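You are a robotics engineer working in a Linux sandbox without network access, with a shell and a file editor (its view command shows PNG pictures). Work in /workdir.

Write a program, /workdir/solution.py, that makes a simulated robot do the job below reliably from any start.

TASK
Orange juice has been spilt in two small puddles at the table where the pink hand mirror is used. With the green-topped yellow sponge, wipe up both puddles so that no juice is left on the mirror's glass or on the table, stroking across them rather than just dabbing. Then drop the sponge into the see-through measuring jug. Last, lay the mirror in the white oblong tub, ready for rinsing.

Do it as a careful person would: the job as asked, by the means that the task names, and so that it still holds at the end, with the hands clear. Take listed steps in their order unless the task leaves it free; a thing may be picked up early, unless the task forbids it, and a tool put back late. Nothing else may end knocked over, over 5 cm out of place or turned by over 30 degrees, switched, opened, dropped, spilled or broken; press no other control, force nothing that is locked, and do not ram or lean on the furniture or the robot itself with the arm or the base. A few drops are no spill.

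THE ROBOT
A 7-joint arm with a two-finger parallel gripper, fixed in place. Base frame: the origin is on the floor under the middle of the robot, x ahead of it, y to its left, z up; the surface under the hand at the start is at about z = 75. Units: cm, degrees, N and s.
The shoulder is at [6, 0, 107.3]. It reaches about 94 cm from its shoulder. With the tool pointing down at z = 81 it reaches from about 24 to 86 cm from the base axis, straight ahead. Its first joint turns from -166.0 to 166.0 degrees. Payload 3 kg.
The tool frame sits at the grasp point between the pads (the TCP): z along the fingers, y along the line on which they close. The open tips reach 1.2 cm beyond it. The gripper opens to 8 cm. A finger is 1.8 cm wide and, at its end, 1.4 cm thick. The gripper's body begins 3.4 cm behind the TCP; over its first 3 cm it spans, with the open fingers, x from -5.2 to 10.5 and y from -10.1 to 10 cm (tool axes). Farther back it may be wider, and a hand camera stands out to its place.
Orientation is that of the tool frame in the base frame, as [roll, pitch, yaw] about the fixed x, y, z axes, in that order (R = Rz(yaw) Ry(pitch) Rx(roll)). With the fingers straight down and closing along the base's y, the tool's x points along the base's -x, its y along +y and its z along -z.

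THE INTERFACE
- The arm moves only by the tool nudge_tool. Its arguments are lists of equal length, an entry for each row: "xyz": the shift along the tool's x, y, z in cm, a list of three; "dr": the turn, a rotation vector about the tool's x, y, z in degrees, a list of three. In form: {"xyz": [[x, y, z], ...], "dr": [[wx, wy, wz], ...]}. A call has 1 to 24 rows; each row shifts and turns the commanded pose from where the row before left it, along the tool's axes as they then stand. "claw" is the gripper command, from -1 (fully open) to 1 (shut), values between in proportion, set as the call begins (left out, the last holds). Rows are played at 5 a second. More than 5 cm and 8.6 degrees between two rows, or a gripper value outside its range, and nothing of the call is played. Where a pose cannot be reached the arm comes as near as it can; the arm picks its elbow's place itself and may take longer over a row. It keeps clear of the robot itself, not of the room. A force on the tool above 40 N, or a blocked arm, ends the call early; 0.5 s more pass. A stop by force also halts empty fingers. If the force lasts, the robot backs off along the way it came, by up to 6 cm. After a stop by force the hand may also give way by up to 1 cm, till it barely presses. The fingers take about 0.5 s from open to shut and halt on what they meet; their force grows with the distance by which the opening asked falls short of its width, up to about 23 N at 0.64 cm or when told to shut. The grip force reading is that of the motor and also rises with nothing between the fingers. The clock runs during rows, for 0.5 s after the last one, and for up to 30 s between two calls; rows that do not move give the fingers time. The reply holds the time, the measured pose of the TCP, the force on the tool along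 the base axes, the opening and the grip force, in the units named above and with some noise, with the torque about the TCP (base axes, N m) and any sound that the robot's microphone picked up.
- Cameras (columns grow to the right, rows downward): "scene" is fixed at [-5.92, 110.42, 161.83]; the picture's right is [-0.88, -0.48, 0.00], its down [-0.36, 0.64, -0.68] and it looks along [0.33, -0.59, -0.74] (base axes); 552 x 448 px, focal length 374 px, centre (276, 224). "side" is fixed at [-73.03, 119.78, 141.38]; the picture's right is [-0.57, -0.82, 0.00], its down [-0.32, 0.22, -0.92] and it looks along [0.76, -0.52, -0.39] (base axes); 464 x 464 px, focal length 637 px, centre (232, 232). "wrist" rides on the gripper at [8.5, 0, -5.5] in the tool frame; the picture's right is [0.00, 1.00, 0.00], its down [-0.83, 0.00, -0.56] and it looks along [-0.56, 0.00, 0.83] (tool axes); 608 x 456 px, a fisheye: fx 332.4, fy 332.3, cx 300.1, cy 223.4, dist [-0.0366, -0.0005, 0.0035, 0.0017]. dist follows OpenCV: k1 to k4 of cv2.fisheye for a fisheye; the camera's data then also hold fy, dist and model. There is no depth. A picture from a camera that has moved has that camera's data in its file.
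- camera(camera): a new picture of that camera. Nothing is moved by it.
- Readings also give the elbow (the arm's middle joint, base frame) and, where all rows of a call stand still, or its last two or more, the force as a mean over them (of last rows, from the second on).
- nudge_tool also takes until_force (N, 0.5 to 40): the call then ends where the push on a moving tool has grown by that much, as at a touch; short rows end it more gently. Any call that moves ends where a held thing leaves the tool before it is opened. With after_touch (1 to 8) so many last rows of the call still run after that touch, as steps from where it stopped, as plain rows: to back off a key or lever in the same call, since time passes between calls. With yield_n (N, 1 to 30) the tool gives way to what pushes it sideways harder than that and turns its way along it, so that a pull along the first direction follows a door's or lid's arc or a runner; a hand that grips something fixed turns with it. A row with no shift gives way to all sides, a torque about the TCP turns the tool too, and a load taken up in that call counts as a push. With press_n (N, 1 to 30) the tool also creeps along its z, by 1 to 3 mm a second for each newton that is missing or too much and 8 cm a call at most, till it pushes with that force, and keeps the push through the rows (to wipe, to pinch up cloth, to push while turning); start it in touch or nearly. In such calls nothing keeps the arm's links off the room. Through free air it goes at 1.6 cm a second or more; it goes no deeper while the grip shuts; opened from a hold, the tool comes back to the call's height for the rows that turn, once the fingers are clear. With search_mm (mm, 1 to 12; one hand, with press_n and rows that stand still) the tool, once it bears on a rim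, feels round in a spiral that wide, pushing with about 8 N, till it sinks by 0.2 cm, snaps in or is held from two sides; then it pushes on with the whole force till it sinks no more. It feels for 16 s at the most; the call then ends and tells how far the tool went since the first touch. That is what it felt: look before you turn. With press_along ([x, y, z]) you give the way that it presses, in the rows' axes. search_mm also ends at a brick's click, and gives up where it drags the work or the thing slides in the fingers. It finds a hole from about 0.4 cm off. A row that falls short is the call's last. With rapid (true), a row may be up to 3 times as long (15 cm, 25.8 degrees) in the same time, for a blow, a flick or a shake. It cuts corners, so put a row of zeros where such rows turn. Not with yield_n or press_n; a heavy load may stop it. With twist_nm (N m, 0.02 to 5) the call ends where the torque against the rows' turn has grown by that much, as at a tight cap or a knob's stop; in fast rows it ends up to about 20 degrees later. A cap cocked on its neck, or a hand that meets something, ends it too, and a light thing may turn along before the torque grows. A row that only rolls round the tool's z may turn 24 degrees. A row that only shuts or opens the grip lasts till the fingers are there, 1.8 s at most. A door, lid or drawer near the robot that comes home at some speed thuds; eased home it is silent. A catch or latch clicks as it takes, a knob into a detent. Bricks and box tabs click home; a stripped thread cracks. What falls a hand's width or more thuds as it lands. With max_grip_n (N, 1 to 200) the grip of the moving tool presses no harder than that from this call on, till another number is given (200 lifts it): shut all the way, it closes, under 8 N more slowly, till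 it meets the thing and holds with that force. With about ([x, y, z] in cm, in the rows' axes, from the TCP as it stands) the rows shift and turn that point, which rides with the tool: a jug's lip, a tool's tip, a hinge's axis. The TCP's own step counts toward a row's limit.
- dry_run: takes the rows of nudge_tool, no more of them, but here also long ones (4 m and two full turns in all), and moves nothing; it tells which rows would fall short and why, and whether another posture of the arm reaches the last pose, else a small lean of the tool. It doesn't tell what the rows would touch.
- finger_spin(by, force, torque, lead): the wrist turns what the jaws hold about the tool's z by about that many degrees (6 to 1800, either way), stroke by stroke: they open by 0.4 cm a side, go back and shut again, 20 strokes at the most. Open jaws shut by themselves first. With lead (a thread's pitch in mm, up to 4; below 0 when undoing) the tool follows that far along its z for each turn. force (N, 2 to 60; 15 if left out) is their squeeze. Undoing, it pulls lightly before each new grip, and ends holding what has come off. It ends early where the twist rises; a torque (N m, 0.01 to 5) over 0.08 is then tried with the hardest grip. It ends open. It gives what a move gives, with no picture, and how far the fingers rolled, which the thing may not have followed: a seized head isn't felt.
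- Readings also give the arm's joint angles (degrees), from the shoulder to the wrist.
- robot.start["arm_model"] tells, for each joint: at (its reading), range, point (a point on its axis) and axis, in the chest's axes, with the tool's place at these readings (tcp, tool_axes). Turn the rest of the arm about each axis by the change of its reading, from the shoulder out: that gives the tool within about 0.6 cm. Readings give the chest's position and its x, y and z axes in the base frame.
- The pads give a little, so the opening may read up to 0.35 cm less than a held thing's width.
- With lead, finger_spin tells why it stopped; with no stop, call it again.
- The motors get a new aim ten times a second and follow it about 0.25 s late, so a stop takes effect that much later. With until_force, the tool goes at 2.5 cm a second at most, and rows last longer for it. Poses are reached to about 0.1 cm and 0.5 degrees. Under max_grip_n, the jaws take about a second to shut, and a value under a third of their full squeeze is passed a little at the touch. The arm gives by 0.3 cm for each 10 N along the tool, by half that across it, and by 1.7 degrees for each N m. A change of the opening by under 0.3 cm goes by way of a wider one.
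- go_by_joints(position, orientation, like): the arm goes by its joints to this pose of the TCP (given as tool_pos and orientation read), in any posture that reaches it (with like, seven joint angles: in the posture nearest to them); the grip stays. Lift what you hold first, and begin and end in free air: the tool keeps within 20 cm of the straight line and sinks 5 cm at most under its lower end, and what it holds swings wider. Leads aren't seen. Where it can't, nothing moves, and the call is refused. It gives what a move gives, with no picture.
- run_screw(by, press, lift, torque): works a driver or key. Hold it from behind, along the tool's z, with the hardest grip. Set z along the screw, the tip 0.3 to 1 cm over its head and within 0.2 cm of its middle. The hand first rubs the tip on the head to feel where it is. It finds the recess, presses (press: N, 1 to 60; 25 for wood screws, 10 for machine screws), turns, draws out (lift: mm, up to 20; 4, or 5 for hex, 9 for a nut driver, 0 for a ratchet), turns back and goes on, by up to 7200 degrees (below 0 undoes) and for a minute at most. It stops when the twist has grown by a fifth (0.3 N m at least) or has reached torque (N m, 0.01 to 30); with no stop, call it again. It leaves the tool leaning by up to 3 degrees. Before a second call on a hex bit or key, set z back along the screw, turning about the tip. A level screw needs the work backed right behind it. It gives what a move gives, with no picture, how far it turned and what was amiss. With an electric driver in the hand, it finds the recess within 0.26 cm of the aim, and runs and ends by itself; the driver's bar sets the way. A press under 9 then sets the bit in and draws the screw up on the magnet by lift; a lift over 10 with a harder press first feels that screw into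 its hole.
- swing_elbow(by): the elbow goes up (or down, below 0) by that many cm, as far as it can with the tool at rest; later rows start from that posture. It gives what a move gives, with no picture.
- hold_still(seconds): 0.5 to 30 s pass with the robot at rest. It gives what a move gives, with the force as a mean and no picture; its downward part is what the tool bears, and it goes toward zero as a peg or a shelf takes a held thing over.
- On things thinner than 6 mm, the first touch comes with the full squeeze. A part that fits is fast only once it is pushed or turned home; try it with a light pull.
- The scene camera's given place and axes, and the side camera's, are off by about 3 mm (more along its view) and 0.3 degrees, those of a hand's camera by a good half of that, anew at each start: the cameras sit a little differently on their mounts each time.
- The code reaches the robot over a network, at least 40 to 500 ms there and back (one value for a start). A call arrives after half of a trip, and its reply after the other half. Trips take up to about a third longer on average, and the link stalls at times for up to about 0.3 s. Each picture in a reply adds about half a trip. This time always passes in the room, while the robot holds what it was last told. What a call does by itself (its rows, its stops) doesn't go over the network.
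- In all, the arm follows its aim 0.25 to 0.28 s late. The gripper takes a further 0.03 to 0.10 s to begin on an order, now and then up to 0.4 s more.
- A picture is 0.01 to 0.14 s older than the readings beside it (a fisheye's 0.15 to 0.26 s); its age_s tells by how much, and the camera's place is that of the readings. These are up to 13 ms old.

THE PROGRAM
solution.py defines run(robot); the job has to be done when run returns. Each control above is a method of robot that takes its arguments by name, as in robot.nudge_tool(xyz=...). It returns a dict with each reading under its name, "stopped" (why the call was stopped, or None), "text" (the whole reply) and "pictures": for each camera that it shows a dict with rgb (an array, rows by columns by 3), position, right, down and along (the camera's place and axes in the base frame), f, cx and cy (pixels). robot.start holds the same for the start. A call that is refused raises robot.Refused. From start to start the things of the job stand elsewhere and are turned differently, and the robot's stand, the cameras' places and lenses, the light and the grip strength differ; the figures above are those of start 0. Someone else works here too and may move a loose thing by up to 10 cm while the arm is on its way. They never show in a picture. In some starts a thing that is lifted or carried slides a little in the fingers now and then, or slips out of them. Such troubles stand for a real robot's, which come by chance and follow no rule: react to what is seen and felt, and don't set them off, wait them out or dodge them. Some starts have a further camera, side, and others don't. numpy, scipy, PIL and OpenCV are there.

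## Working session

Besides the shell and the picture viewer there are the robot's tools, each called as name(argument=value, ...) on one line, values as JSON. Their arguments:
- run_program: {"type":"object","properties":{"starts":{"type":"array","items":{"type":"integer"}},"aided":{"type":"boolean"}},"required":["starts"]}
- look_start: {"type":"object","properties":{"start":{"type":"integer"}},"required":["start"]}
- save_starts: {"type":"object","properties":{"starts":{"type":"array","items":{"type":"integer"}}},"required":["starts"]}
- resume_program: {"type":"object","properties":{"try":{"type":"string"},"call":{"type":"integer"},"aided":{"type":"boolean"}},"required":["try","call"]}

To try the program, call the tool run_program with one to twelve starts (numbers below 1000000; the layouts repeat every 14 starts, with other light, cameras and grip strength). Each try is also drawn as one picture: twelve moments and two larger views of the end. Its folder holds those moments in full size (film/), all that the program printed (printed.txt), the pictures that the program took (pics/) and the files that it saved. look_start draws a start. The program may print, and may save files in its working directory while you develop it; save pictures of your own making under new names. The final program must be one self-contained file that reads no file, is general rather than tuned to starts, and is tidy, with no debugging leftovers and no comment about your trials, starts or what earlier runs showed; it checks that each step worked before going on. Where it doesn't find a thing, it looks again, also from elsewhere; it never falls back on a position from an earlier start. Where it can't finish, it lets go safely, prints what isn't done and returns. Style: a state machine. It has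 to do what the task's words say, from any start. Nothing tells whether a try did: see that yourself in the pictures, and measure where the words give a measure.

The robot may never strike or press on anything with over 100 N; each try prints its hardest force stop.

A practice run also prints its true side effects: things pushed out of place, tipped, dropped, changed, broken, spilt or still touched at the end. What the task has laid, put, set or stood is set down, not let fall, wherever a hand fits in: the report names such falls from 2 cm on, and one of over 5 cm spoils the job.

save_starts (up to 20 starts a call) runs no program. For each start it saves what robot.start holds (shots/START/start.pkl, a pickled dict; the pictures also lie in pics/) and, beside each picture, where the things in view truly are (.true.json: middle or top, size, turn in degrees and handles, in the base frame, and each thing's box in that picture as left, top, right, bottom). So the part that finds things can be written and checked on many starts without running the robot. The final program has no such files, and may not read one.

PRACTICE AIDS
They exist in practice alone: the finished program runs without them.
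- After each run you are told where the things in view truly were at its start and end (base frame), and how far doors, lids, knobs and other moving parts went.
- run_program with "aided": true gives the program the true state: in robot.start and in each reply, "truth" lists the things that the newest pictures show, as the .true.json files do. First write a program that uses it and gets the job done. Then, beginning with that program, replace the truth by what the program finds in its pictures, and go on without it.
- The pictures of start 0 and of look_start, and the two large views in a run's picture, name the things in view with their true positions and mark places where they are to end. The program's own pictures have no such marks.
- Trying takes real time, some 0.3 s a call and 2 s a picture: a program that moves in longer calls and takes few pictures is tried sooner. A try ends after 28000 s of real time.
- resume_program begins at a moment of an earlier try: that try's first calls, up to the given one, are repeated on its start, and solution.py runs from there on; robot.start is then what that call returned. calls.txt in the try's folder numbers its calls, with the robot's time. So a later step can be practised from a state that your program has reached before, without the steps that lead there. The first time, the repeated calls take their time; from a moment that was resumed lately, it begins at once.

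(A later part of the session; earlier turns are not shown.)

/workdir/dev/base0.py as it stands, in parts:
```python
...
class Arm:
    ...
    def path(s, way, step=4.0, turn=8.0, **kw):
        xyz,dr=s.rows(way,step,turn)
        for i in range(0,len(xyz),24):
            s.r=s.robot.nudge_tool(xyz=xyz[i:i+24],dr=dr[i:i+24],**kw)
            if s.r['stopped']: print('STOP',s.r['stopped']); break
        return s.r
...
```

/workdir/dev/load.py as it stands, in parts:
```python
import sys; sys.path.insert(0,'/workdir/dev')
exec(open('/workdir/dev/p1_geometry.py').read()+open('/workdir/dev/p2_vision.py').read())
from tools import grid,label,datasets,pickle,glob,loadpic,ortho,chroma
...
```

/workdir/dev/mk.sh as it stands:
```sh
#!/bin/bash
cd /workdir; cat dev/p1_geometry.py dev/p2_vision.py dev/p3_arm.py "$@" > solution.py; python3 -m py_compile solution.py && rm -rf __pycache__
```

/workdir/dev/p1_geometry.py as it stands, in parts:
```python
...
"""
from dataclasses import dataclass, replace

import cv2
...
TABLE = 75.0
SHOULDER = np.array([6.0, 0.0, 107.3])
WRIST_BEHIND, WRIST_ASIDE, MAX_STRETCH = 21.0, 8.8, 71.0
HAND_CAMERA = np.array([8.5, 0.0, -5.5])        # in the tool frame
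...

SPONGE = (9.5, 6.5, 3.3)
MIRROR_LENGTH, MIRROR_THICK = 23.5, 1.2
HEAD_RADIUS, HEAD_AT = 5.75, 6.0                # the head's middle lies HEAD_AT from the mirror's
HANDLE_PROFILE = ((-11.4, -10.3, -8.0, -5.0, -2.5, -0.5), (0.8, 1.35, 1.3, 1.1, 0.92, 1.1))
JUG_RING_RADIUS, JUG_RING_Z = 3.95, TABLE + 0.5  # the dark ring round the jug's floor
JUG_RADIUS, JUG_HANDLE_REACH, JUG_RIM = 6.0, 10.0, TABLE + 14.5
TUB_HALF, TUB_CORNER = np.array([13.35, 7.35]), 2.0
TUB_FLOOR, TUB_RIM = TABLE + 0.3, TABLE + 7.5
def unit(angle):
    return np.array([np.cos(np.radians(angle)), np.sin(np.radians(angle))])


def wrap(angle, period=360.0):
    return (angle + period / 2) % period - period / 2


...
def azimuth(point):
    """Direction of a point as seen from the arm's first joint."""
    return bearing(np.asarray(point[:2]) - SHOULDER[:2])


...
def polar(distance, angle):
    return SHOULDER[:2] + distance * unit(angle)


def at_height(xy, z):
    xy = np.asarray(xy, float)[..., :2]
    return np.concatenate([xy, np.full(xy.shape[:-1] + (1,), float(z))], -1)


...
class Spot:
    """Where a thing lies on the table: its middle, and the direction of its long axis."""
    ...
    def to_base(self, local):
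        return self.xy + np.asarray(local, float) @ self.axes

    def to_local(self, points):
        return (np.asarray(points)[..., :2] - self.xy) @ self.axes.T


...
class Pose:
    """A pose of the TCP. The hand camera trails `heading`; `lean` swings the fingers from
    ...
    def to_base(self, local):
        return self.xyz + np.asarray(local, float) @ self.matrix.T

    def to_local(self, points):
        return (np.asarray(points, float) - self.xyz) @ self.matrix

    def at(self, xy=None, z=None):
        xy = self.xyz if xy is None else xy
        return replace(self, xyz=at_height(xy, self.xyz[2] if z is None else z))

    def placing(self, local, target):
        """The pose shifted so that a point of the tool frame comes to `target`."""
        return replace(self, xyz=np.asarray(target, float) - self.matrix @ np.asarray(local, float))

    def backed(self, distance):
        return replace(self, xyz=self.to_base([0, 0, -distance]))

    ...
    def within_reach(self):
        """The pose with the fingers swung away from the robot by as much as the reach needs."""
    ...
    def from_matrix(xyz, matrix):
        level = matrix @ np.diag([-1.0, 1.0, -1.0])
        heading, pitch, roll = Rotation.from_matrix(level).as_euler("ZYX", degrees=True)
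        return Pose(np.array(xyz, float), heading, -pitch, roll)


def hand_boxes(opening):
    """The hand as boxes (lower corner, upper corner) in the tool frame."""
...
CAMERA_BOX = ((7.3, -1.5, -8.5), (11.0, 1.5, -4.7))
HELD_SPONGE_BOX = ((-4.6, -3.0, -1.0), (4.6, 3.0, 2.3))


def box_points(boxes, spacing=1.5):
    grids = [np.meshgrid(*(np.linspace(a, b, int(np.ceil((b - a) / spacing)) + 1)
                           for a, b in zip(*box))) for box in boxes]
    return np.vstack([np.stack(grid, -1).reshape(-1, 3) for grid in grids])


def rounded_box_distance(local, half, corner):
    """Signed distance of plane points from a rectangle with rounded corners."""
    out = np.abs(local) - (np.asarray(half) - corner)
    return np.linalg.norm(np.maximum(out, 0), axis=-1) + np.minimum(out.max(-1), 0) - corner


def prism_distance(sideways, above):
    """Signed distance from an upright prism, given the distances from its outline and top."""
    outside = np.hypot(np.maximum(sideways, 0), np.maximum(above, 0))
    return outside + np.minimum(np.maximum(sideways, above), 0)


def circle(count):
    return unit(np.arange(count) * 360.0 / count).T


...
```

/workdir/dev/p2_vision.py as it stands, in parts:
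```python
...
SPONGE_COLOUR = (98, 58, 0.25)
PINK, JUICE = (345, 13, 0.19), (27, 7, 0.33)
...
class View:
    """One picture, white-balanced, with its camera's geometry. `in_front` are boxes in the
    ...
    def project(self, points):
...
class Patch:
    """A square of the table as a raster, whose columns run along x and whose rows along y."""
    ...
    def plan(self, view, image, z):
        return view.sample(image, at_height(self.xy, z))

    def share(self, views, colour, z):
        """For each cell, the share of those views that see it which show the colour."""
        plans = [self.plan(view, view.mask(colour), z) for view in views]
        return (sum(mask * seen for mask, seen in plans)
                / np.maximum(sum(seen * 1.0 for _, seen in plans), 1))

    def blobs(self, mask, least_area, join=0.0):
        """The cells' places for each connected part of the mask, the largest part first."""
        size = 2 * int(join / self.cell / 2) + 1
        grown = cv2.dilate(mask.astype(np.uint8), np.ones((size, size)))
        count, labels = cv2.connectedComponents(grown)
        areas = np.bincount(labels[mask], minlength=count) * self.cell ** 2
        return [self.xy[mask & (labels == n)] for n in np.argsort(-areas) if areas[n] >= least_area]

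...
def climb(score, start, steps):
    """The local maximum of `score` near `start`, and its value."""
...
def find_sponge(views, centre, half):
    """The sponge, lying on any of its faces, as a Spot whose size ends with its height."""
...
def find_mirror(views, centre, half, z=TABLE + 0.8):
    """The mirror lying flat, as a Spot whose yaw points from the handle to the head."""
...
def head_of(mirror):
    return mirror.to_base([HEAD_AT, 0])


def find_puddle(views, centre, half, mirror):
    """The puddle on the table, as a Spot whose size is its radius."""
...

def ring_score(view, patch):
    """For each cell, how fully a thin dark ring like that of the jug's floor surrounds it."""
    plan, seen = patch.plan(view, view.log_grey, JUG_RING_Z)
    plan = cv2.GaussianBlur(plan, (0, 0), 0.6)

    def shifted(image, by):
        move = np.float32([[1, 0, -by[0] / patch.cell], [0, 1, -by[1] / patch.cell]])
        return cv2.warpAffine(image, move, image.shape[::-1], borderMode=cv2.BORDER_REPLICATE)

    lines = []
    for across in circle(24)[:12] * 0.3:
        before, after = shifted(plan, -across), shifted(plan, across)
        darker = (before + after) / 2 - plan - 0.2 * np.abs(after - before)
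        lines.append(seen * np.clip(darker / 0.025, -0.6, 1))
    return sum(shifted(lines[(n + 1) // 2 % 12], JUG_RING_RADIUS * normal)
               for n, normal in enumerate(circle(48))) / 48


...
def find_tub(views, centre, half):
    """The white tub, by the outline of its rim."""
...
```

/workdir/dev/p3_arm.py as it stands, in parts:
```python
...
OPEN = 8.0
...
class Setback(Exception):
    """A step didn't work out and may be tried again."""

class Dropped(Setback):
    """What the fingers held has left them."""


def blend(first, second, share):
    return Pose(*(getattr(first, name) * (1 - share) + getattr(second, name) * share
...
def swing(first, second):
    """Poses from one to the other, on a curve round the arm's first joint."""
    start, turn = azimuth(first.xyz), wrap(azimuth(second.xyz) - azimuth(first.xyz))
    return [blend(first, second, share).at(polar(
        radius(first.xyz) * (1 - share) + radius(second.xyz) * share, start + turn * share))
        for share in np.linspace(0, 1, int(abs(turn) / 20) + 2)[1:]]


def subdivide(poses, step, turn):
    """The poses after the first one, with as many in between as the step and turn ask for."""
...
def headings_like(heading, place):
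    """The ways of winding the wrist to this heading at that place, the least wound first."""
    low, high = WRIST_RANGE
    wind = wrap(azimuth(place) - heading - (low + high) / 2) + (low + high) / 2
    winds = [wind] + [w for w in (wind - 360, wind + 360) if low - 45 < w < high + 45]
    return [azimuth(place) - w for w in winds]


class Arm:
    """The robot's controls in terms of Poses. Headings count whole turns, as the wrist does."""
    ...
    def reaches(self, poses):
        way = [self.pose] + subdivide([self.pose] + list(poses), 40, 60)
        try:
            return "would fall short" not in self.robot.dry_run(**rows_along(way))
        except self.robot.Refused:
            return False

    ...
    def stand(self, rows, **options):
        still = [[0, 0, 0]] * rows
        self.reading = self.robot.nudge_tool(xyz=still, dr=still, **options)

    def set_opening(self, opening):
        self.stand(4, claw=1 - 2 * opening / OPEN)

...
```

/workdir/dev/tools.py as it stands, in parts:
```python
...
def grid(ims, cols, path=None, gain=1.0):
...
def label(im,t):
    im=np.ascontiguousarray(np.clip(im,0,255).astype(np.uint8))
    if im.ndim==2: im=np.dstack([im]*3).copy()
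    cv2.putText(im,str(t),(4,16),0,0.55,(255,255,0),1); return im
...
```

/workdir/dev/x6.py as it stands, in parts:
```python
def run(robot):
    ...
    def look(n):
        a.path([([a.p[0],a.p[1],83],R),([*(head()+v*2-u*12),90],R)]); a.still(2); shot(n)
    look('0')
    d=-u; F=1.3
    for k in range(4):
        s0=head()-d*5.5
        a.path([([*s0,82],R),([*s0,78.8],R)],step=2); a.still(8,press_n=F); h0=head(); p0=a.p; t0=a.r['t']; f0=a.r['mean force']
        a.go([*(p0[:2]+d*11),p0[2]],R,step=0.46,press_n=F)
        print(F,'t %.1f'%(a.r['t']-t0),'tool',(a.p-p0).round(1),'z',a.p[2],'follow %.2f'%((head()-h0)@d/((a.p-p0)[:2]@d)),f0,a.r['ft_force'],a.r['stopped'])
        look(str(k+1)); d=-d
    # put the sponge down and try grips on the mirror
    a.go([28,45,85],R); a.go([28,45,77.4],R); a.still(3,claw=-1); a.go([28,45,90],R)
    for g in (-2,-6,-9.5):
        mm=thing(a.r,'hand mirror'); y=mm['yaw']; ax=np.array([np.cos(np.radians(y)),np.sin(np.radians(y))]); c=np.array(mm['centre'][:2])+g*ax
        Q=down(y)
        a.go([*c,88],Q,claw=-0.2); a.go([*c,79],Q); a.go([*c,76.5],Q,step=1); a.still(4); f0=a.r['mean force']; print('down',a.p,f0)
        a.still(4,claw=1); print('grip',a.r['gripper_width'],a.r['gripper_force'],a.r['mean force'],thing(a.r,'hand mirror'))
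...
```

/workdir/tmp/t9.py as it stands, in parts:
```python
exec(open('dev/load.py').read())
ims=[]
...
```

View /workdir/tmp/a.png

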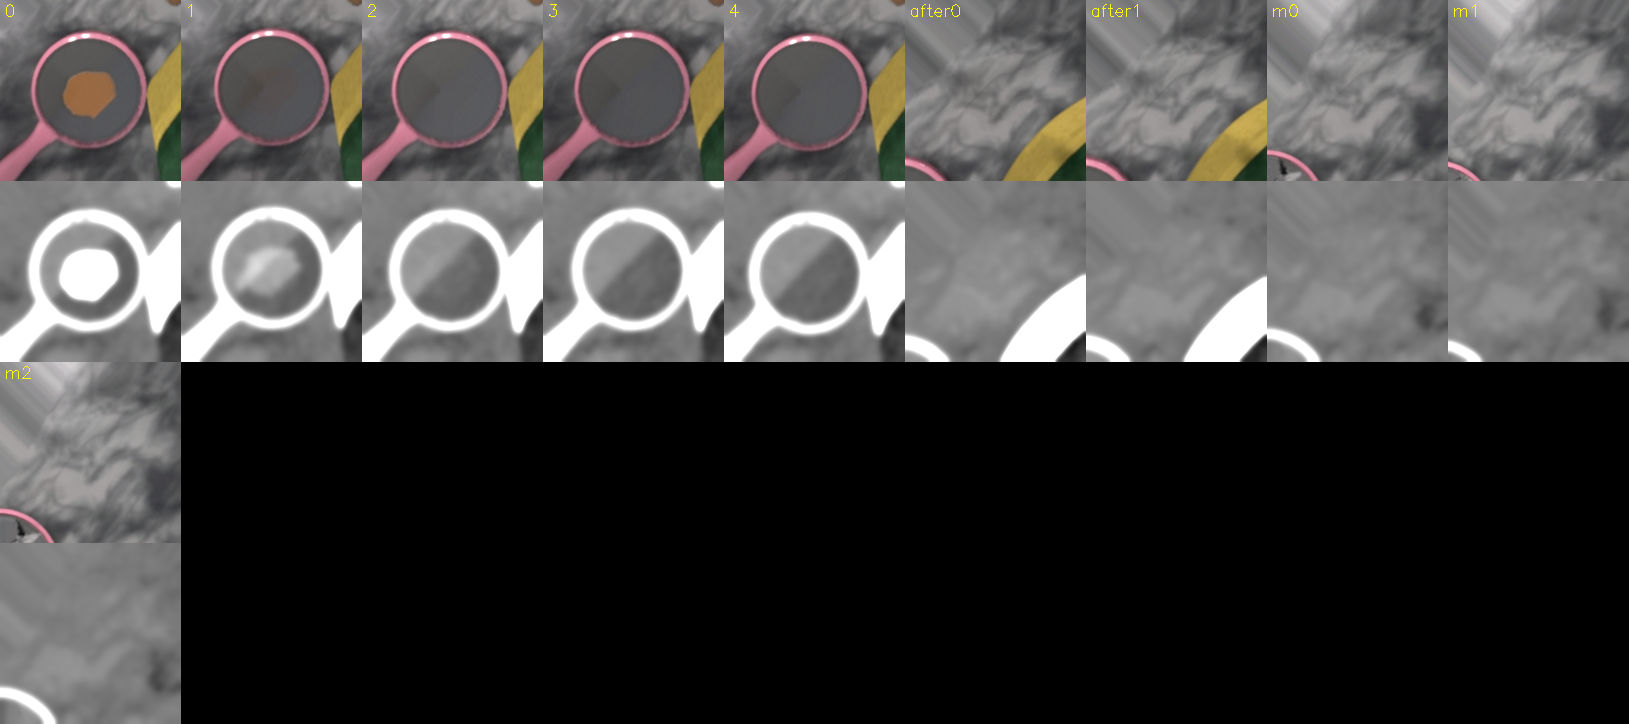

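```bash
cd /workdir && python3 - <<'E'
s=open('dev/p1_geometry.py').read()
s=s.replace('''HELD_SPONGE_BOX = ((-4.6, -3.0, -1.0), (4.6, 3.0, 2.3))
''','''

def sponge_box(size):
    """The held sponge as a box in the tool frame."""
    length, width, height = size
    return (-length / 2, -width / 2, -SPONGE_BITE), (length / 2, width / 2, height - SPONGE_BITE)


def held_mirror_parts(grip, droop, depth=PIVOT[2], skew=0.0):
    """Points on the held mirror's head and handle, in the tool frame. The fingers hold it `grip`
    from its middle, and it droops by that angle from the tool's -x toward its z."""
    along, width = HANDLE_PROFILE
    outlines = ([HEAD_AT, 0] + HEAD_RADIUS * circle(24),
                np.transpose([along + along, width + tuple(-w for w in width)]))
    turn = Rotation.from_euler("YZ", [180 + droop, skew], degrees=True).as_matrix()
    return [np.vstack([at_height(outline - [grip, 0], z) for z in (-0.45, 0.45)]) @ turn.T
            + [0, 0, depth] for outline in outlines]
''')
s=s.replace('''SPONGE = (9.5, 6.5, 3.3)
''','''SPONGE = (9.5, 6.5, 3.3)
SPONGE_BITE = 1.1                               # how far below the sponge's top the TCP grips it
''')
s=s.replace('''JUG_RING_RADIUS, JUG_RING_Z =''','''HANDLE_GRIP = -8.5                              # where the fingers take it, from its middle
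PIVOT = (0.0, 0.0, 0.7)                         # the point of the tool frame that it hangs from
JUG_RING_RADIUS, JUG_RING_Z =''')
s=s.replace("MAX_STRETCH = 21.0, 8.8, 71.0","MAX_STRETCH = 21.0, 8.8, 71.2")
s=s.replace('''def prism_distance''','''def mirror_distance(local):
    """Signed distance of plane points from the mirror's outline."""
    head = np.linalg.norm(local - [HEAD_AT, 0], axis=-1) - HEAD_RADIUS
    return np.minimum(head, rounded_box_distance(local, (MIRROR_LENGTH / 2, 1.35), 1.35))


def prism_distance''')
open('dev/p1_geometry.py','w').write(s)

s=open('dev/p2_vision.py').read()
s=s.replace('''def ring_score''','''def find_traces(view, centre, reach, z):
    """The places within `reach` that still have a tinge of juice, as an array of points."""
    patch = Patch(centre, reach + 1, 0.15)
    rgb, seen = patch.plan(view, view.rgb, z)
    hue, saturation, _ = cv2.split(cv2.cvtColor((cv2.GaussianBlur(rgb, (0, 0), 1.5) + 5) / 255,
                                                cv2.COLOR_RGB2HSV))
    coloured = patch.plan(view, view.mask(PINK) + view.mask(SPONGE_COLOUR), z)[0] > 0.5
    tinged = (np.abs(hue - JUICE[0]) < 14) & (saturation > 0.09) & seen
    tinged &= cv2.dilate(coloured.astype(np.uint8), np.ones((9, 9))) == 0
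    tinged &= np.linalg.norm(patch.xy - centre, axis=2) < reach
    return np.vstack([np.empty((0, 2))] + patch.blobs(tinged, 0.5))


def overlap(view, mask, parts):
    """How well convex parts (arrays of base-frame points) cover a mask, from 0 to 1."""
    drawn = np.zeros(mask.shape, np.uint8)
    for part in parts:
        hull = cv2.convexHull(np.round(np.clip(view.project(part), -2000, 2000) * 16).astype(np.int32))
        cv2.fillConvexPoly(drawn, hull, 1, shift=4)
    drawn, mask = (drawn > 0) & (view.usable > 0.99), (mask > 0) & (view.usable > 0.99)
    return np.count_nonzero(drawn & mask) / max(np.count_nonzero(drawn | mask), 1)


def find_held_mirror(view, tool):
    """Where the fingers hold the mirror, from its middle, and by how much it droops."""
    mask = view.mask(PINK)

    def fit(guess):
        return overlap(view, mask, [tool.to_base(part) for part in held_mirror_parts(*guess)])

    start = max(((HANDLE_GRIP, droop, PIVOT[2], 0) for droop in range(0, 120, 4)), key=fit)
    best, quality = climb(fit, start, (0.7, 3, 0.3, 2))
    find_held_mirror.last = best, quality
    return tuple(best[:2]) if quality > 0.6 else None


def ring_score''')
open('dev/p2_vision.py','w').write(s)
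E
cat > dev/p4_job.py <<'E'


# ----------------------------------------------------------------------------- the job

TRIES_PER_STATE = 6
PINCH = 0.66                        # of its width: holds the sponge without wringing it out
HANDLE_OPENING = 5.6
FINDERS = {"sponge": find_sponge, "mirror": find_mirror, "jug": find_jug, "tub": find_tub}
# Places of the hand camera for a close look: cm toward the robot, cm to the left, and height.
VIEWPOINTS = {"sponge": [(12, 0, 103)], "mirror": [(8, 0, 108)], "jug": [(3, 0, 105)],
              "tub": [(14, -10, 112), (14, 10, 112)]}


class State(Enum):
    SURVEY = "finding the things"
    FETCH_SPONGE = "taking the sponge"
    WIPE_GLASS = "wiping the mirror's glass"
    WIPE_TABLE = "wiping the table"
    DROP_SPONGE = "dropping the sponge into the jug"
    FETCH_MIRROR = "taking the mirror"
    LAY_MIRROR = "laying the mirror in the tub"
    DONE = "done"


class Job:
    """The state machine. Each state is a method, which checks its work and returns the next."""

    def __init__(self, robot):
        self.robot, self.arm = robot, Arm(robot)
        self.at = {}                # the Spot at which each thing was last seen
        self.held = None            # "sponge", "mirror" or None
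        self.load = np.empty((0, 3))    # points on the held thing, in the tool frame
        self.to_do = [State.WIPE_GLASS, State.WIPE_TABLE, State.DROP_SPONGE, State.LAY_MIRROR]
        self.tries = Counter()

    def run(self):
        state = State.SURVEY
        while state is not State.DONE:
            self.tries[state] += 1
            if self.tries[state] > TRIES_PER_STATE:
                return self.give_up(state)
            try:
                state = getattr(self, state.name.lower())()
            except (Setback, self.robot.Refused) as trouble:
                print(f"Setback in {state.value}: {trouble}")
                self.back_off()
                state = state if state is State.SURVEY else self.next_state()
        print("The job is done.")

    def next_state(self):
        if not self.to_do:
            return State.DONE
        if self.held:
            return self.to_do[0]
        return State.FETCH_MIRROR if self.to_do[0] is State.LAY_MIRROR else State.FETCH_SPONGE

    def completed(self, state):
        self.to_do.remove(state)
        return self.next_state()

    # ---- states

    def survey(self):
        self.search(list(FINDERS) + ["puddle"])
        return State.FETCH_SPONGE

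    def fetch_sponge(self):
        self.locate("sponge")
        for _ in range(3):
            sponge = self.at["sponge"]
            grip, square = self.plan_sponge_grip(sponge)
            self.travel(grip.backed(10), claw=-1)
            seen = find_sponge([self.look()], sponge.xy, 16)
            if seen is None:
                raise Setback("the sponge is no longer in sight")
            self.at["sponge"] = seen
            if np.linalg.norm(seen.xy - sponge.xy) < 1.5:
                break
        else:
            raise Setback("the sponge doesn't stay put")
        sponge = self.at["sponge"]
        grip, square = self.plan_sponge_grip(sponge)
        self.descend(grip)
        self.arm.set_opening(PINCH * sponge.size[1])
        self.take("sponge", box_points([sponge_box(sponge.size)]))
        self.move([grip.backed(7)], step=2.5)
        if not square:
            self.set_down_sponge(grip, self.free_place(grip))
            return State.FETCH_SPONGE
        return self.next_state()

    def wipe_glass(self):
        if not self.sponge_sits_well():
            return State.FETCH_SPONGE
        self.wipe(head_of(self.locate("mirror")), TABLE + MIRROR_THICK, press=1.3, step=0.46)
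        view = self.look_from(head_of(self.at["mirror"]), 3, 13, 100)
        mirror = find_mirror([view], self.at["mirror"].xy, 16)
        if mirror is None:
            raise Setback("the glass is out of sight")
        self.at["mirror"] = mirror
        if len(find_traces(view, head_of(mirror), HEAD_RADIUS - 1, TABLE + MIRROR_THICK)):
            raise Setback("juice is left on the glass")
        return self.completed(State.WIPE_GLASS)

    def wipe_table(self):
        if not self.sponge_sits_well():
            return State.FETCH_SPONGE
        self.wipe(self.at["puddle"].xy, TABLE, press=5.0, step=1.2)
        view = self.look_from(self.at["puddle"].xy, 3, 13, 100)
        traces = find_traces(view, self.at["puddle"].xy, 9, TABLE)
        if len(traces):
            self.at["puddle"] = Spot(traces.mean(0))
            raise Setback("juice is left on the table")
        return self.completed(State.WIPE_TABLE)

    def drop_sponge(self):
        if not self.sponge_sits_well():
            return State.FETCH_SPONGE
        jug = self.locate("jug")
        drop = self.plan_drop(jug)
        self.travel(drop.at(z=drop.xyz[2] + 5))
        self.move([drop], step=2)
        self.let_go(OPEN)
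        self.move([drop.at(z=drop.xyz[2] + 7)])
        if not sponge_in_jug(self.look_from(jug.xy, *VIEWPOINTS["jug"][0]), jug):
            self.at["sponge"] = replace(self.at["sponge"], xy=jug.xy)
            raise Setback("the sponge isn't in the jug")
        return self.completed(State.DROP_SPONGE)

    def fetch_mirror(self):
        self.locate("tub")
        self.locate("mirror")
        for _ in range(3):
            mirror = self.at["mirror"]
            self.travel(self.plan_mirror_grip(mirror).backed(12), claw=-1)
            seen = find_mirror([self.look()], mirror.xy, 20)
            if seen is None:
                raise Setback("the mirror is no longer in sight")
            self.at["mirror"] = seen
            if np.linalg.norm(seen.xy - mirror.xy) < 1.5:
                break
        else:
            raise Setback("the mirror doesn't stay put")
        grip = self.plan_mirror_grip(self.at["mirror"])
        self.descend(grip, opening=HANDLE_OPENING)
        self.arm.set_opening(0)
        self.take("mirror", np.vstack(held_mirror_parts(HANDLE_GRIP, 60)))
        self.move(self.raising_arc(grip), step=2)
        return State.LAY_MIRROR

    def lay_mirror(self):
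        self.see_mirror_hang()
        for _ in range(3):
            tub = self.at["tub"]
            self.travel(self.plan_laying(tub)[0], step=2.5)
            view = self.see_mirror_hang()
            seen = find_tub([view], tub.xy, 12)
            if seen is not None and np.linalg.norm(seen.xy - tub.xy) < 1.5:
                break
            self.locate("tub")
        way = self.plan_laying(self.at["tub"])
        self.move(way[:-1], step=2)
        self.move(way[-1:], step=0.4, until_force=5)
        self.let_go(4.2)
        self.move([self.arm.pose.backed(8)], step=2)
        tub = self.at["tub"]
        if not mirror_in_tub(self.look_from(tub.xy, 6, 0, 108), tub):
            self.at["mirror"] = replace(self.at["mirror"], xy=tub.xy)
            raise Setback("the mirror doesn't lie in the tub")
        return self.completed(State.LAY_MIRROR)

    def give_up(self, state):
        print(f"Giving up on {state.value}. Not done: {', '.join(s.value for s in self.to_do)}.")

    # ---- looking

    def look(self):
        return self.arm.look([sponge_box(np.add(self.at["sponge"].size, 0.6))]
                             if self.held == "sponge" else [])

    def look_from(self, target, back, left, height, lean=-5):
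        """A picture with the hand camera near the target, or as near as the arm reaches."""
        heading = azimuth(target)
        camera = Spot(np.asarray(target), heading).to_base([-back, left])
        pose = Pose(None, heading, lean).placing(HAND_CAMERA, at_height(camera, height))
        while pose.stretch > MAX_STRETCH:
            pose = pose.at(pose.xyz[:2] - unit(heading))
        self.travel(pose)
        return self.look()

    def search(self, names):
        """Sweep the hand camera over the table till all these things are found."""
        scene = View(self.robot.camera(camera="scene")["pictures"]["scene"])
        middle = polar(55, azimuth(self.arm.pose.xyz))
        hint = find_sponge([scene], middle, 80) or find_mirror([scene], middle, 80)
        middle = polar(55, azimuth(middle if hint is None else hint.xy))
        missing, views = list(names), []
        for distance, spread, count in ((41, 50, 6), (58, 52, 8), (30, 75, 6)):
            angles = azimuth(middle) + np.linspace(-spread, spread, count)
            if azimuth(self.arm.pose.xyz) > azimuth(middle):
                angles = angles[::-1]
            views = [self.look_from(polar(distance, angle), 0, 0, 119, lean=-15) for angle in angles]
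            for name in list(missing):
                if name == "puddle":
                    found = "mirror" in self.at and find_puddle(views, middle, 60, self.at["mirror"])
                else:
                    found = FINDERS[name](views, middle, 55)
                if found:
                    self.at[name] = found
                    missing.remove(name)
            if not missing:
                return
        raise Setback(f"can't find the {' and the '.join(missing)}")

    def locate(self, name):
        """Look afresh at a thing, which someone may have moved; from elsewhere if need be."""
        last = self.at[name].xy
        for shift in ((0, 0), (0, 9), (8, 0), (0, -9), (-8, 0)):
            target = Spot(last, azimuth(last)).to_base(shift)
            views = [self.look_from(target, *viewpoint) for viewpoint in VIEWPOINTS[name]]
            found = FINDERS[name](views, last, 20 if name == "mirror" else 14)
            if found:
                self.at[name] = found
                return found
        self.search([name])
        return self.at[name]

    def sponge_sits_well(self):
        """Whether the sponge is squarely in the fingers. If not, it is set down for a new grip."""
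        view = self.arm.look()
        corners = self.arm.pose.to_base(box_points([sponge_box(self.at["sponge"].size)], 20))
        fit = overlap(view, view.mask(SPONGE_COLOUR), [corners])
        self.last_fit = fit
        if fit < 0.15:
            self.lose()
        return True

    def see_mirror_hang(self):
        view = self.look()
        hold = find_held_mirror(view, self.arm.pose)
        if hold is None:
            raise Setback("can't see how the mirror hangs")
        self.mirror_grip, self.mirror_hang = hold[0], hold[1] - self.arm.pose.lean
        self.load = np.vstack(held_mirror_parts(*hold))
        view.usable *= 1 - cv2.dilate(view.mask(PINK), np.ones((13, 13)))
        return view

    # ---- planning

    def clearances(self, points):
        """How far the points keep from the tub and jug, and from where the jug's handle may be."""
        hard = soft = np.inf
        if "tub" in self.at:
            sideways = rounded_box_distance(self.at["tub"].to_local(points), TUB_HALF + 0.15, TUB_CORNER)
            hard = prism_distance(sideways, points[..., 2] - TUB_RIM).min()
        if "jug" in self.at:
            sideways = np.linalg.norm(self.at["jug"].to_local(points), axis=-1)
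            hard = min(hard, prism_distance(sideways - JUG_RADIUS, points[..., 2] - JUG_RIM).min())
            soft = prism_distance(sideways - JUG_HANDLE_REACH, points[..., 2] - JUG_RIM).min()
        return hard, soft

    def crowding(self, points, margin=1.0):
        """A cost for coming near the tub or the jug."""
        hard, soft = self.clearances(points)
        return 10 * max(0, margin - hard) + 0.3 * max(0, 3 - hard) + max(0, margin - soft)

    def body(self, opening=None):
        boxes = hand_boxes(self.arm.opening if opening is None else opening) + [CAMERA_BOX]
        return np.vstack([box_points(boxes), self.load])

    def first_reachable(self, options, what):
        """Of (cost, poses) options, the poses of the cheapest one that the arm can go through."""
        for _, poses in sorted(options, key=lambda option: option[0])[:40]:
            if self.arm.reaches(self.route(poses[0]) + poses[1:]):
                return poses
        raise Setback(f"the arm doesn't reach {what}")

    def plan_sponge_grip(self, sponge):
        """The pose for gripping the sponge, and whether that is a square grip at its middle."""
        hand, options = self.body(OPEN), []
        headings = headings_like(sponge.yaw, sponge.xy) + headings_like(sponge.yaw + 180, sponge.xy)
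        for heading, roll, rise, shift in product(headings, (0, -6, 6, -12, 12), (0, 0.3, 0.6, 0.9),
                                                  (0, -2, 2)):
            middle = at_height(sponge.xy + shift * unit(heading), TABLE + sponge.size[2] - 1.8 + rise)
            grip = Pose(None, heading, 0, roll).placing([0, 0, 1.8 - SPONGE_BITE], middle)
            grip = grip.within_reach()
            points = grip.to_base(hand)
            if points[:, 2].min() > TABLE + 0.15:
                cost = (self.crowding(points, 0.8) + abs(roll) / 3 + 3 * rise + abs(shift)
                        + abs(azimuth(sponge.xy) - heading + 45) / 150)
                options.append((cost, [grip.backed(10), grip]))
        grip = self.first_reachable(options, "the sponge")[-1]
        off = grip.to_local(at_height(sponge.xy, TABLE + sponge.size[2] - SPONGE_BITE))
        return grip, abs(grip.roll) + abs(grip.lean) < 3 and abs(off[0]) < 1 and off[2] < 0.45

    def free_place(self, grip):
        """A place near this grip where the sponge has room for a square one."""
        hand = self.body(OPEN)

        def cost(xy):
            points = Pose(at_height(xy, TABLE + 2), grip.heading).to_base(hand)
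            others = min(mirror_distance(self.at["mirror"].to_local(xy)),
                         np.linalg.norm(xy - self.at["puddle"].xy) - 4)
            return (self.crowding(points, 2) + 5 * max(0, 7 - others)
                    + 0.2 * np.linalg.norm(xy - grip.xyz[:2]) + 0.1 * np.linalg.norm(xy - self.at["puddle"].xy))

        return min((grip.xyz[:2] + d * way for d in (0, 2, 4, 6, 8, 10) for way in circle(16)), key=cost)

    def plan_strokes(self, centre, level):
        """The ends of a broadside stroke over this place that keeps clear of the other things."""
        body, options = self.body(), []
        z = level + self.load[:, 2].max()
        for heading in azimuth(centre) - np.arange(-190, 101, 10):
            def cost(left):
                pose = Pose(at_height(centre + left * unit(heading + 90), z), heading)
                points = np.vstack([pose.to_base(body + [lane, 0, 0]) for lane in (-1.2, 1.2)])
                low = points[points[:, 2] < TABLE + MIRROR_THICK - 0.1]
                nearest = mirror_distance(self.at["mirror"].to_local(low)).min(initial=9)
                return self.crowding(points, 1.5) + 5 * max(0, 1 - nearest) - abs(left), pose
            ends = [min((cost(side * d) for d in (3.5, 4.5, 5.5)), key=lambda c: c[0]) for side in (-1, 1)]
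            total = sum(c for c, _ in ends) + cost(0)[0] + abs(azimuth(centre) - heading) / 150
            options.append((total, [ends[0][1].backed(6), ends[0][1], ends[1][1]]))
        return self.first_reachable(options, "the juice")[1:]

    def plan_drop(self, jug):
        """A pose that holds the sponge on end over the jug's mouth."""
        hand = box_points(hand_boxes(OPEN) + [CAMERA_BOX])
        on_end = self.at["sponge"].size[2] == SPONGE[0]
        options = []
        for wind, lean in product(range(-150, 121, 30), (0,) if on_end else (-75, -60)):
            pose = Pose(None, azimuth(jug.xy) - wind, lean).placing(self.load.mean(0), at_height(jug.xy, 0))
            z = max(JUG_RIM + 1.2 - pose.to_base(hand)[:, 2].min(),
                    JUG_RIM - 1.5 - pose.to_base(self.load)[:, 2].min())
            pose = pose.at(z=pose.xyz[2] + z)
            options.append((abs(abs(wind) - 90) + abs(wind - 90) / 10 + 10 * lean,
                            [pose.at(z=pose.xyz[2] + 5), pose]))
        return self.first_reachable(options, "over the jug")[-1]

    def plan_mirror_grip(self, mirror):
        pivot = at_height(mirror.to_base([HANDLE_GRIP, 0]), TABLE + MIRROR_THICK / 2 + 0.05)
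        grips = [Pose(None, heading).placing(PIVOT, pivot) for heading in headings_like(mirror.yaw, pivot)]
        return self.first_reachable([(n, [grip.backed(12), grip] + self.raising_arc(grip))
                                     for n, grip in enumerate(grips)], "the mirror")[1]

    @staticmethod
    def raising_arc(grip):
        """Poses that raise the mirror's handle while its head's tip stays put, and then lift it."""
        arm = MIRROR_LENGTH / 2 - HANDLE_GRIP
        arc = [replace(grip, xyz=grip.xyz + arm * np.append((1 - unit(a)[0]) * unit(grip.heading), unit(a)[1]))
               for a in (15, 30, 45)]
        return arc + [arc[-1].at(z=grip.xyz[2] + arm + 4)]

    def plan_laying(self, tub):
        """Poses that set the hanging mirror's tip on the tub's floor and then lower its handle."""
        grip, hang = self.mirror_grip, self.mirror_hang
        arm = MIRROR_LENGTH / 2 - grip
        hand = box_points(hand_boxes(4.2) + [CAMERA_BOX], 0.8)
        options = []
        for yaw, skew in product(headings_like(tub.yaw, tub.xy) + headings_like(tub.yaw + 180, tub.xy),
                                 (0, -4, 4, -8, 8)):
            def pose(tip, slope):
                run, rise = unit(slope)
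                head = Spot(tub.xy, yaw).to_base([tip - HEAD_RADIUS * run, 0])
                pivot = at_height(head - (HEAD_AT - grip) * run * unit(yaw + skew),
                                  TUB_FLOOR + 0.4 + arm * rise)
                return Pose(pivot, yaw + skew).within_reach().placing(PIVOT, pivot)

            def tilt(pose):
                return np.hypot(pose.lean, pose.roll)

            def clears_rim(pose):
                points = pose.to_base(hand)
                wall = np.abs(rounded_box_distance(tub.to_local(points), TUB_HALF, TUB_CORNER))
                return points[wall < 0.7, 2].min(initial=99) > TUB_RIM + 0.25

            home = MIRROR_LENGTH / 2 + 0.3
            if tilt(pose(home, 10)) > 25:
                continue
            last = next((s for s in np.arange(6, 22, 0.5) if clears_rim(pose(home, s))), 22)
            landing = next((tip for tip in np.arange(home - 1, 0, -1.0) if tilt(pose(tip, hang)) <= 18), 0)
            way = [pose(landing, slope) for slope in np.linspace(hang, min(hang, 32), 5)]
            way += [pose(home, 23), pose(home, last + 2), pose(home, last)]
            way.insert(0, way[0].at(z=way[0].xyz[2] + 10).within_reach())
            cost = last + abs(skew) / 5 + tilt(way[-1]) / 5 + (home - landing) / 5
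            options.append((cost + abs(azimuth(tub.xy) - yaw) / 90, way))
        return self.first_reachable(options, "into the tub")

    # ---- moving

    def route(self, goal):
        """Poses that lead to the goal, as low as the things on the table allow."""
        here, body = self.arm.pose, self.body()
        for height in np.arange(min(here.xyz[2], goal.xyz[2]), 118, 2.0):
            start, end = (pose.at(z=max(pose.xyz[2], height)) for pose in (here, goal))
            way = [start] + swing(start, end)
            points = np.vstack([pose.to_base(body) for pose in way[:1] + subdivide(way, 4, 15)])
            if min(self.clearances(points)) > 2 and points[:, 2].min() > TABLE + 5:
                break
        return [pose.within_reach() for pose in way[:-1]] + [end, goal]

    def move(self, poses, **options):
        stopped = self.arm.move(poses, **options)
        self.check_hold()
        if stopped and "until_force" not in options:
            raise Setback(f"the arm was stopped ({stopped})")
        return stopped

    def travel(self, goal, **options):
        self.move(self.route(goal), **options)
        if np.linalg.norm(self.arm.pose.xyz - goal.xyz) > 1.5:
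            raise Setback("the arm fell short")

    def descend(self, grip, opening=OPEN):
        """Bring the open fingers down round a thing, ready to stop at a touch."""
        self.move([grip.backed(10), grip.backed(4)], claw=1 - 2 * opening / OPEN)
        self.move([grip], step=0.5, until_force=4)
        if np.linalg.norm(self.arm.pose.xyz - grip.xyz) > 0.6:
            raise Setback("the fingers met something on their way down")

    def take(self, name, points):
        self.held, self.load = name, points
        self.check_hold()

    def check_hold(self):
        if self.held == "mirror" and self.arm.opening < 0.8 or (
                self.held == "sponge" and self.arm.reading["gripper_force"] < 1.0):
            self.lose()

    def lose(self):
        name, self.held, self.load = self.held, None, np.empty((0, 3))
        self.at[name] = replace(self.at[name], xy=self.arm.pose.xyz[:2])
        raise Setback(f"the {name} isn't in the fingers")

    def let_go(self, opening):
        self.held, self.load = None, np.empty((0, 3))
        self.arm.set_opening(opening)

    def back_off(self):
        here = self.arm.pose
        if here.xyz[2] < TABLE + 12:
            self.arm.move([here.backed(8)], step=2.5)

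    def set_down_sponge(self, grip, place):
        """Put the sponge down at that place, as it lay when it was taken with this grip."""
        down = grip.at(place)
        self.travel(down.backed(6))
        self.move([down.backed(2)], step=2)
        self.move([down], step=0.4, until_force=3)
        self.let_go(OPEN)
        self.at["sponge"] = replace(self.at["sponge"], xy=place)
        self.move([down.backed(8)], step=2.5)

    def wipe(self, centre, level, press, step):
        """Stroke the sponge to and fro across a place, in three lanes."""
        first, last = self.plan_strokes(centre, level)
        self.travel(first.backed(6))
        self.move([first.backed(2)], step=2)
        self.move([first.backed(-0.6)], step=0.2, until_force=2.5)
        self.arm.stand(8, press_n=press)
        for lane, end in zip((0, 0, 1.2, 1.2, -1.2, -1.2), cycle((last, first))):
            here = self.arm.pose
            sideways = here.to_base([lane - end.to_local(here.xyz)[0], 0, 0])
            self.move([here.at(sideways), here.at(end.to_base([lane, 0, 0]))], step=step, press_n=press)
        self.move([self.arm.pose.backed(6)], step=2)


def run(robot):
    Job(robot).run()
E
python3 - <<'E'
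s=open('/workdir/dev/p1_geometry.py').read()
s=s.replace("from dataclasses import dataclass, replace\n","from collections import Counter\nfrom dataclasses import dataclass, replace\nfrom enum import Enum\nfrom itertools import cycle, product\n")
open('/workdir/dev/p1_geometry.py','w').write(s)
s=open('/workdir/dev/p2_vision.py').read()
s+='''

def sponge_in_jug(view, jug):
    """Whether, seen from above, the sponge shows within the jug's mouth and nowhere round it."""
    patch = Patch(jug.xy, 14, 0.3)
    sponge = patch.share([view], SPONGE_COLOUR, TABLE + 7) > 0.5
    inside = np.linalg.norm(patch.xy - jug.xy, axis=2) < JUG_RADIUS + 0.5
    areas = [np.count_nonzero(sponge & part) * patch.cell ** 2 for part in (inside, ~inside)]
    sponge_in_jug.last = areas
    return areas[0] > 10 and areas[0] > 3 * areas[1]


def mirror_in_tub(view, tub):
    mirror = find_mirror([view], tub.xy, 16, TUB_FLOOR + 0.8)
    mirror_in_tub.last = mirror
    if mirror is None:
        return False
    ends = tub.to_local(mirror.to_base([[-MIRROR_LENGTH / 2, 0], [MIRROR_LENGTH / 2, 0]]))
    return rounded_box_distance(ends, TUB_HALF, TUB_CORNER).max() < 0.5
'''
open('/workdir/dev/p2_vision.py','w').write(s)
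s=open('/workdir/dev/p3_arm.py').read()
s=s.replace('''class Dropped(Setback):
    """What the fingers held has left them."""


''','')
open('/workdir/dev/p3_arm.py','w').write(s)
E
cat > dev/dbg.py <<'E'


# ---- development overlay
import pickle as _pk, traceback as _tb
_LOG=[]; _VIEWS=[]
def _truth(r,name):
    for o in r.get('truth',[]) or []:
        if o['name']==name: return o
def _wrap_state(n):
    f=getattr(Job,n)
    def g(self,*a,**k):
        print('>> %s t=%.0f call %d'%(n,self.arm.reading['t'],_N[0])); _ST[0]=n
        return f(self,*a,**k)
    setattr(Job,n,g)
_N=[0]; _ST=['']
for _n in 'survey fetch_sponge wipe_glass wipe_table drop_sponge fetch_mirror lay_mirror'.split(): _wrap_state(_n)
class _Spy:
    def __init__(s,r): s._r=r; s.Refused=r.Refused; s.start=r.start
    def __getattr__(s,n):
        f=getattr(s._r,n)
        def g(**k):
            _N[0]+=1
            r=f(**k)
            if n=='camera': s.pic=r['pictures'][k['camera']]
            if n=='nudge_tool':
                _LOG.append((_N[0],_ST[0],{a:b for a,b in k.items() if a not in('xyz','dr')},len(k['xyz']),{a:b for a,b in r.items() if a!='pictures'}))
                t=[l for l in r['text'].split('\n') if 'reach' in l or 'sound' in l or 'heard' in l]
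                if (r['stopped'] and 'until_force' not in k) or t: print('   call',_N[0],r['stopped'],t,r['tool_pos'],r['gripper_width'],r['gripper_force'])
            return r
        return g
_look=Arm.look
def _look2(self,*a,**k):
    v=_look(self,*a,**k); _VIEWS.append(dict(n=_N[0],state=_ST[0],pic=self.robot.pic,xyz=self.pose.xyz,R=self.pose.matrix,opening=self.opening,truth=self.reading.get('truth'))); return v
Arm.look=_look2
def _after(n,fn):
    f=getattr(Job,n)
    def g(self,*a,**k):
        r=f(self,*a,**k); fn(self,r,*a); return r
    setattr(Job,n,g)
_r1=lambda x:np.round(x,1).tolist()
_P=lambda p:'%s h%.0f l%.0f r%.0f'%(_r1(p.xyz),p.heading,p.lean,p.roll)
_after('search',lambda s,r,*a:print('   found',{k:(_r1(v.xy),round(v.yaw)) for k,v in s.at.items()}))
_after('locate',lambda s,r,n:print('   located',n,_r1(r.xy),round(r.yaw)))
_after('sponge_sits_well',lambda s,r:print('   sits %.2f'%s.last_fit,s.arm.opening,s.arm.reading['gripper_force']))
_after('see_mirror_hang',lambda s,r:print('   hang',_r1(find_held_mirror.last[0]),'%.2f'%find_held_mirror.last[1],'lean %.0f'%s.arm.pose.lean,(_truth(s.arm.reading,'hand mirror') or {}).get('tilt')))
_after('plan_sponge_grip',lambda s,r,sp:print('   grip',_P(r[0]),r[1],_r1(s.clearances(r[0].to_base(s.body(8))))))
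_after('plan_strokes',lambda s,r,*a:print('   strokes',_P(r[0]),_r1(r[1].xyz)))
_after('plan_drop',lambda s,r,*a:print('   drop',_P(r)))
_after('plan_laying',lambda s,r,*a:print('   lay',_P(r[1]),'->',_P(r[-1])))
def run(robot):
    try: Job(_Spy(robot)).run()
    except Exception: _tb.print_exc(file=__import__('sys').stdout)
    print('   jug',getattr(sponge_in_jug,'last',None),'tub',getattr(mirror_in_tub,'last',None))
    _pk.dump(dict(views=_VIEWS,log=_LOG),open('v.pkl','wb'))
E
dev/mk.sh dev/p4_job.py dev/dbg.py
```

```text
(no output)
```

run_program(starts=[0], aided=true)

```text
start 0: the program ran to its end; ended at 183 s after 232 calls; force stops 0; side effects: sponge is still touched; picture: runs/011_start0/film.png
truly, at the start (base frame, cm): sponge middle [26.4, 56.1, 76.6]; measuring jug middle [47.3, 61.1, 82.2], turned -111.0 degrees; hand mirror middle [5.0, 61.5, 75.6], turned -45.0 degrees; soaking tub top [25.3, 85.4, 75.3], turned 129.0 degrees
truly, at the end (base frame, cm): sponge middle [48.4, 63.0, 98.2]; measuring jug middle [47.3, 61.1, 82.2], turned -111.0 degrees; hand mirror middle [4.2, 61.7, 75.6], turned -42.0 degrees; soaking tub top [25.3, 85.4, 75.3], turned 129.0 degrees; flat hair tangle middle [60.9, 54.5, 78.2]; round hair tangle middle [63.2, 57.8, 78.2]; mint hairbrush middle [58.3, 51.5, 76.4], turned 51.0 degrees; long hair tangle middle [70.1, 46.5, 78.2]; small hair tangle middle [73.7, 48.8, 78.2]; pink hairbrush middle [67.0, 43.2, 76.4], turned 40.0 degrees; soaking tub middle [25.3, 85.4, 78.7], turned 129.0 degrees
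truly, parts that move: centre table drawer slides from 0 (shut) to 344 (open) mm: 0 at the start, 0 to 0 on the way, 0 at the end; top right table drawer slides from 0 (shut) to 344 (open) mm: 0 at the start, 0 to 0 on the way, 0 at the end; middle right table drawer slides from 0 (shut) to 344 (open) mm: 0 at the start, 0 to 0 on the way, 0 at the end
>> survey t=0 call 0
   found {'sponge': ([26.5, 56.1], 14), 'mirror': ([5.1, 61.5], 315), 'jug': ([47.9, 62.2], 0), 'tub': ([25.6, 86.0], 129), 'puddle': ([18.7, 45.6], 0)}
>> fetch_sponge t=19 call 19
   located sponge [26.4, 56.1] 14
   grip [26.4, 56.1, 77.2] h194 l0 r0 True [5.1, 1.3]
   grip [26.3, 56.2, 77.2] h194 l0 r0 True [5.1, 1.5]
>> wipe_glass t=45 call 31
   sits 0.93 4.43 5.8
   located mirror [5.0, 61.3] 316
   strokes [14.8, 56.8, 78.4] h87 l0 r0 [3.8, 57.4, 78.4]
>> wipe_table t=103 call 56
   sits 0.93 4.45 6.2
   strokes [24.0, 47.0, 77.2] h104 l0 r0 [13.4, 44.3, 77.2]
>> drop_sponge t=134 call 73
   sits 0.93 4.43 5.6
   located jug [47.7, 62.2] 0
Setback in dropping the sponge into the jug: the arm doesn't reach over the jug
>> drop_sponge t=142 call 101
   sits 0.93 4.43 6.5
   located jug [47.8, 62.3] 0
Setback in dropping the sponge into the jug: the arm doesn't reach over the jug
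>> drop_sponge t=149 call 126
   sits 0.93 4.43 6.7
   located jug [47.8, 62.2] 0
Setback in dropping the sponge into the jug: the arm doesn't reach over the jug
>> drop_sponge t=155 call 151
   sits 0.93 4.43 6.0
   located jug [47.7, 62.3] 0
Setback in dropping the sponge into the jug: the arm doesn't reach over the jug
>> drop_sponge t=164 call 179
   sits 0.94 4.43 5.9
   located jug [47.8, 62.3] 0
Setback in dropping the sponge into the jug: the arm doesn't reach over the jug
>> drop_sponge t=173 call 207
   sits 0.93 4.43 6.1
   located jug [47.8, 62.2] 0
Setback in dropping the sponge into the jug: the arm doesn't reach over the jug
Giving up on dropping the sponge into the jug. Not done: dropping the sponge into the jug, laying the mirror in the tub.
   jug None tub None
```

```bash
cd /workdir && cat > dev/load.py <<'E'
import sys; sys.path.insert(0,'/workdir/dev')
exec(''.join(open('/workdir/dev/%s.py'%n).read() for n in ('p1_geometry','p2_vision','p3_arm','p4_job')))
from tools import grid,label,datasets,pickle,glob,loadpic,ortho,chroma
import time
def views_of(D,kind):
    return [View(p,Pose.from_matrix(t,R),hand_boxes(8)) for n,p,t,R in D['pics'] if n==kind]
def err(s,t,per=360):
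    if s is None: return '   --none--   '
    return '%4.2f %5.1f'%(np.linalg.norm(s.xy-t[:2]), wrap(s.yaw-t[2],per) if len(t)>2 else 0)
def runviews(run):
    return pickle.load(open('/workdir/runs/%s/v.pkl'%run,'rb'))['views']
def runlog(run):
    return pickle.load(open('/workdir/runs/%s/v.pkl'%run,'rb'))['log']
def vw(e,extra=()): return View(e['pic'],Pose.from_matrix(e['xyz'],e['R']),hand_boxes(e['opening'])+list(extra))
E
python3 - <<'E'
exec(open('dev/load.py').read())
a=Pose(np.array([48.4,63,99.]),56,-5); b=Pose(np.array([47.7,62.2,100.]),56-90,-75)
print([round(p.stretch,1) for p in subdivide([a,b],40,20)])
V=runviews('011_start0')
ims=[label(e['pic']['rgb'],'%d %s'%(e['n'],e['state'])) for e in V[6:15]]
grid(ims,3,'tmp/a.png',1.3)
for n,st,k,rows,r in runlog('011_start0'):
    if 40<n<72: print(n,k,rows,r['t'],r['tool_pos'],r['ft_force'],r['gripper_force'],r['stopped'])
E
```

```text
[np.float64(73.5), np.float64(76.3), np.float64(78.2), np.float64(78.8), np.float64(78.1), np.float64(76.1), np.float64(72.9), np.float64(69.0)]
41 {'press_n': 1.3} 8 60.0 [14.76, 56.87, 78.43] [0.1, 0.8, 0.1] 6.1 None
42 {'press_n': 1.3} 24 65.4 [4.24, 57.4, 78.47] [0.9, -0.4, 1.2] 6.4 None
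43 {'press_n': 1.3} 1 66.3 [3.76, 57.42, 78.45] [0.6, -0.5, 1.8] 6.2 None
44 {'press_n': 1.3} 24 71.7 [14.32, 56.87, 78.49] [0.7, 0.5, 0.9] 5.9 None
45 {'press_n': 1.3} 1 72.6 [14.75, 56.79, 78.48] [-1.1, -0.2, 0.4] 6.1 None
46 {'press_n': 1.3} 24 78.0 [5.07, 56.19, 78.52] [0.0, 0.2, 0.1] 5.9 None
47 {'press_n': 1.3} 3 79.5 [3.72, 56.27, 78.47] [0.4, -0.5, 0.6] 5.9 None
48 {'press_n': 1.3} 24 84.9 [14.24, 55.64, 78.47] [0.2, 0.3, 1.3] 5.8 None
49 {'press_n': 1.3} 1 85.8 [14.68, 55.64, 78.44] [1.2, -0.4, 1.3] 6.1 None
50 {'press_n': 1.3} 24 91.2 [6.58, 58.48, 78.47] [0.8, 0.5, 1.6] 6.0 None
51 {'press_n': 1.3} 6 93.1 [3.85, 58.65, 78.45] [0.6, 0.2, 1.6] 6.4 None
52 {'press_n': 1.3} 24 98.5 [14.82, 58.05, 78.47] [-0.6, 0.4, 1.1] 6.1 None
53 {} 3 99.8 [14.8, 57.82, 84.34] [-0.6, -0.3, -0.5] 5.9 None
54 {} 5 101.5 [-3.42, 62.71, 93.79] [0.1, 0.1, 0.0] 6.1 None
60 {} 8 106.9 [24.05, 47.2, 83.23] [-0.9, 0.6, -0.3] 6.3 None
61 {} 3 108.2 [24.05, 47.02, 79.24] [0.3, 0.1, -0.7] 6.2 None
62 {'until_force': 2.5} 14 111.3 [24.13, 47.18, 77.3] [0.3, -0.2, 1.4] 6.3 stopped in row 13: the force on the tool changed by as much as was asked; the commanded pose now lies on the row's line, as far along as the tool got
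63 {'press_n': 5.0} 8 113.6 [24.1, 47.18, 77.09] [0.6, -1.0, 4.0] 6.4 None
64 {'press_n': 5.0} 11 116.4 [13.49, 44.28, 76.95] [4.0, 0.8, 5.4] 6.9 None
65 {'press_n': 5.0} 11 119.3 [23.74, 46.98, 76.94] [-1.9, -0.8, 4.6] 6.5 None
66 {'press_n': 5.0} 11 122.1 [13.97, 43.18, 76.9] [3.8, 1.3, 4.9] 7.2 None
67 {'press_n': 5.0} 9 124.6 [24.03, 45.79, 76.87] [-3.1, -0.5, 5.1] 6.0 None
68 {'press_n': 5.0} 11 127.4 [13.38, 45.51, 76.87] [3.0, 0.6, 4.8] 6.3 None
69 {'press_n': 5.0} 9 129.8 [23.44, 48.17, 76.85] [-2.9, 0.2, 4.3] 6.6 None
70 {} 3 131.1 [23.56, 48.06, 82.66] [-0.4, 0.4, -0.8] 5.9 None
71 {} 5 132.7 [7.38, 53.87, 93.66] [-0.3, 0.7, 0.2] 5.9 None
```

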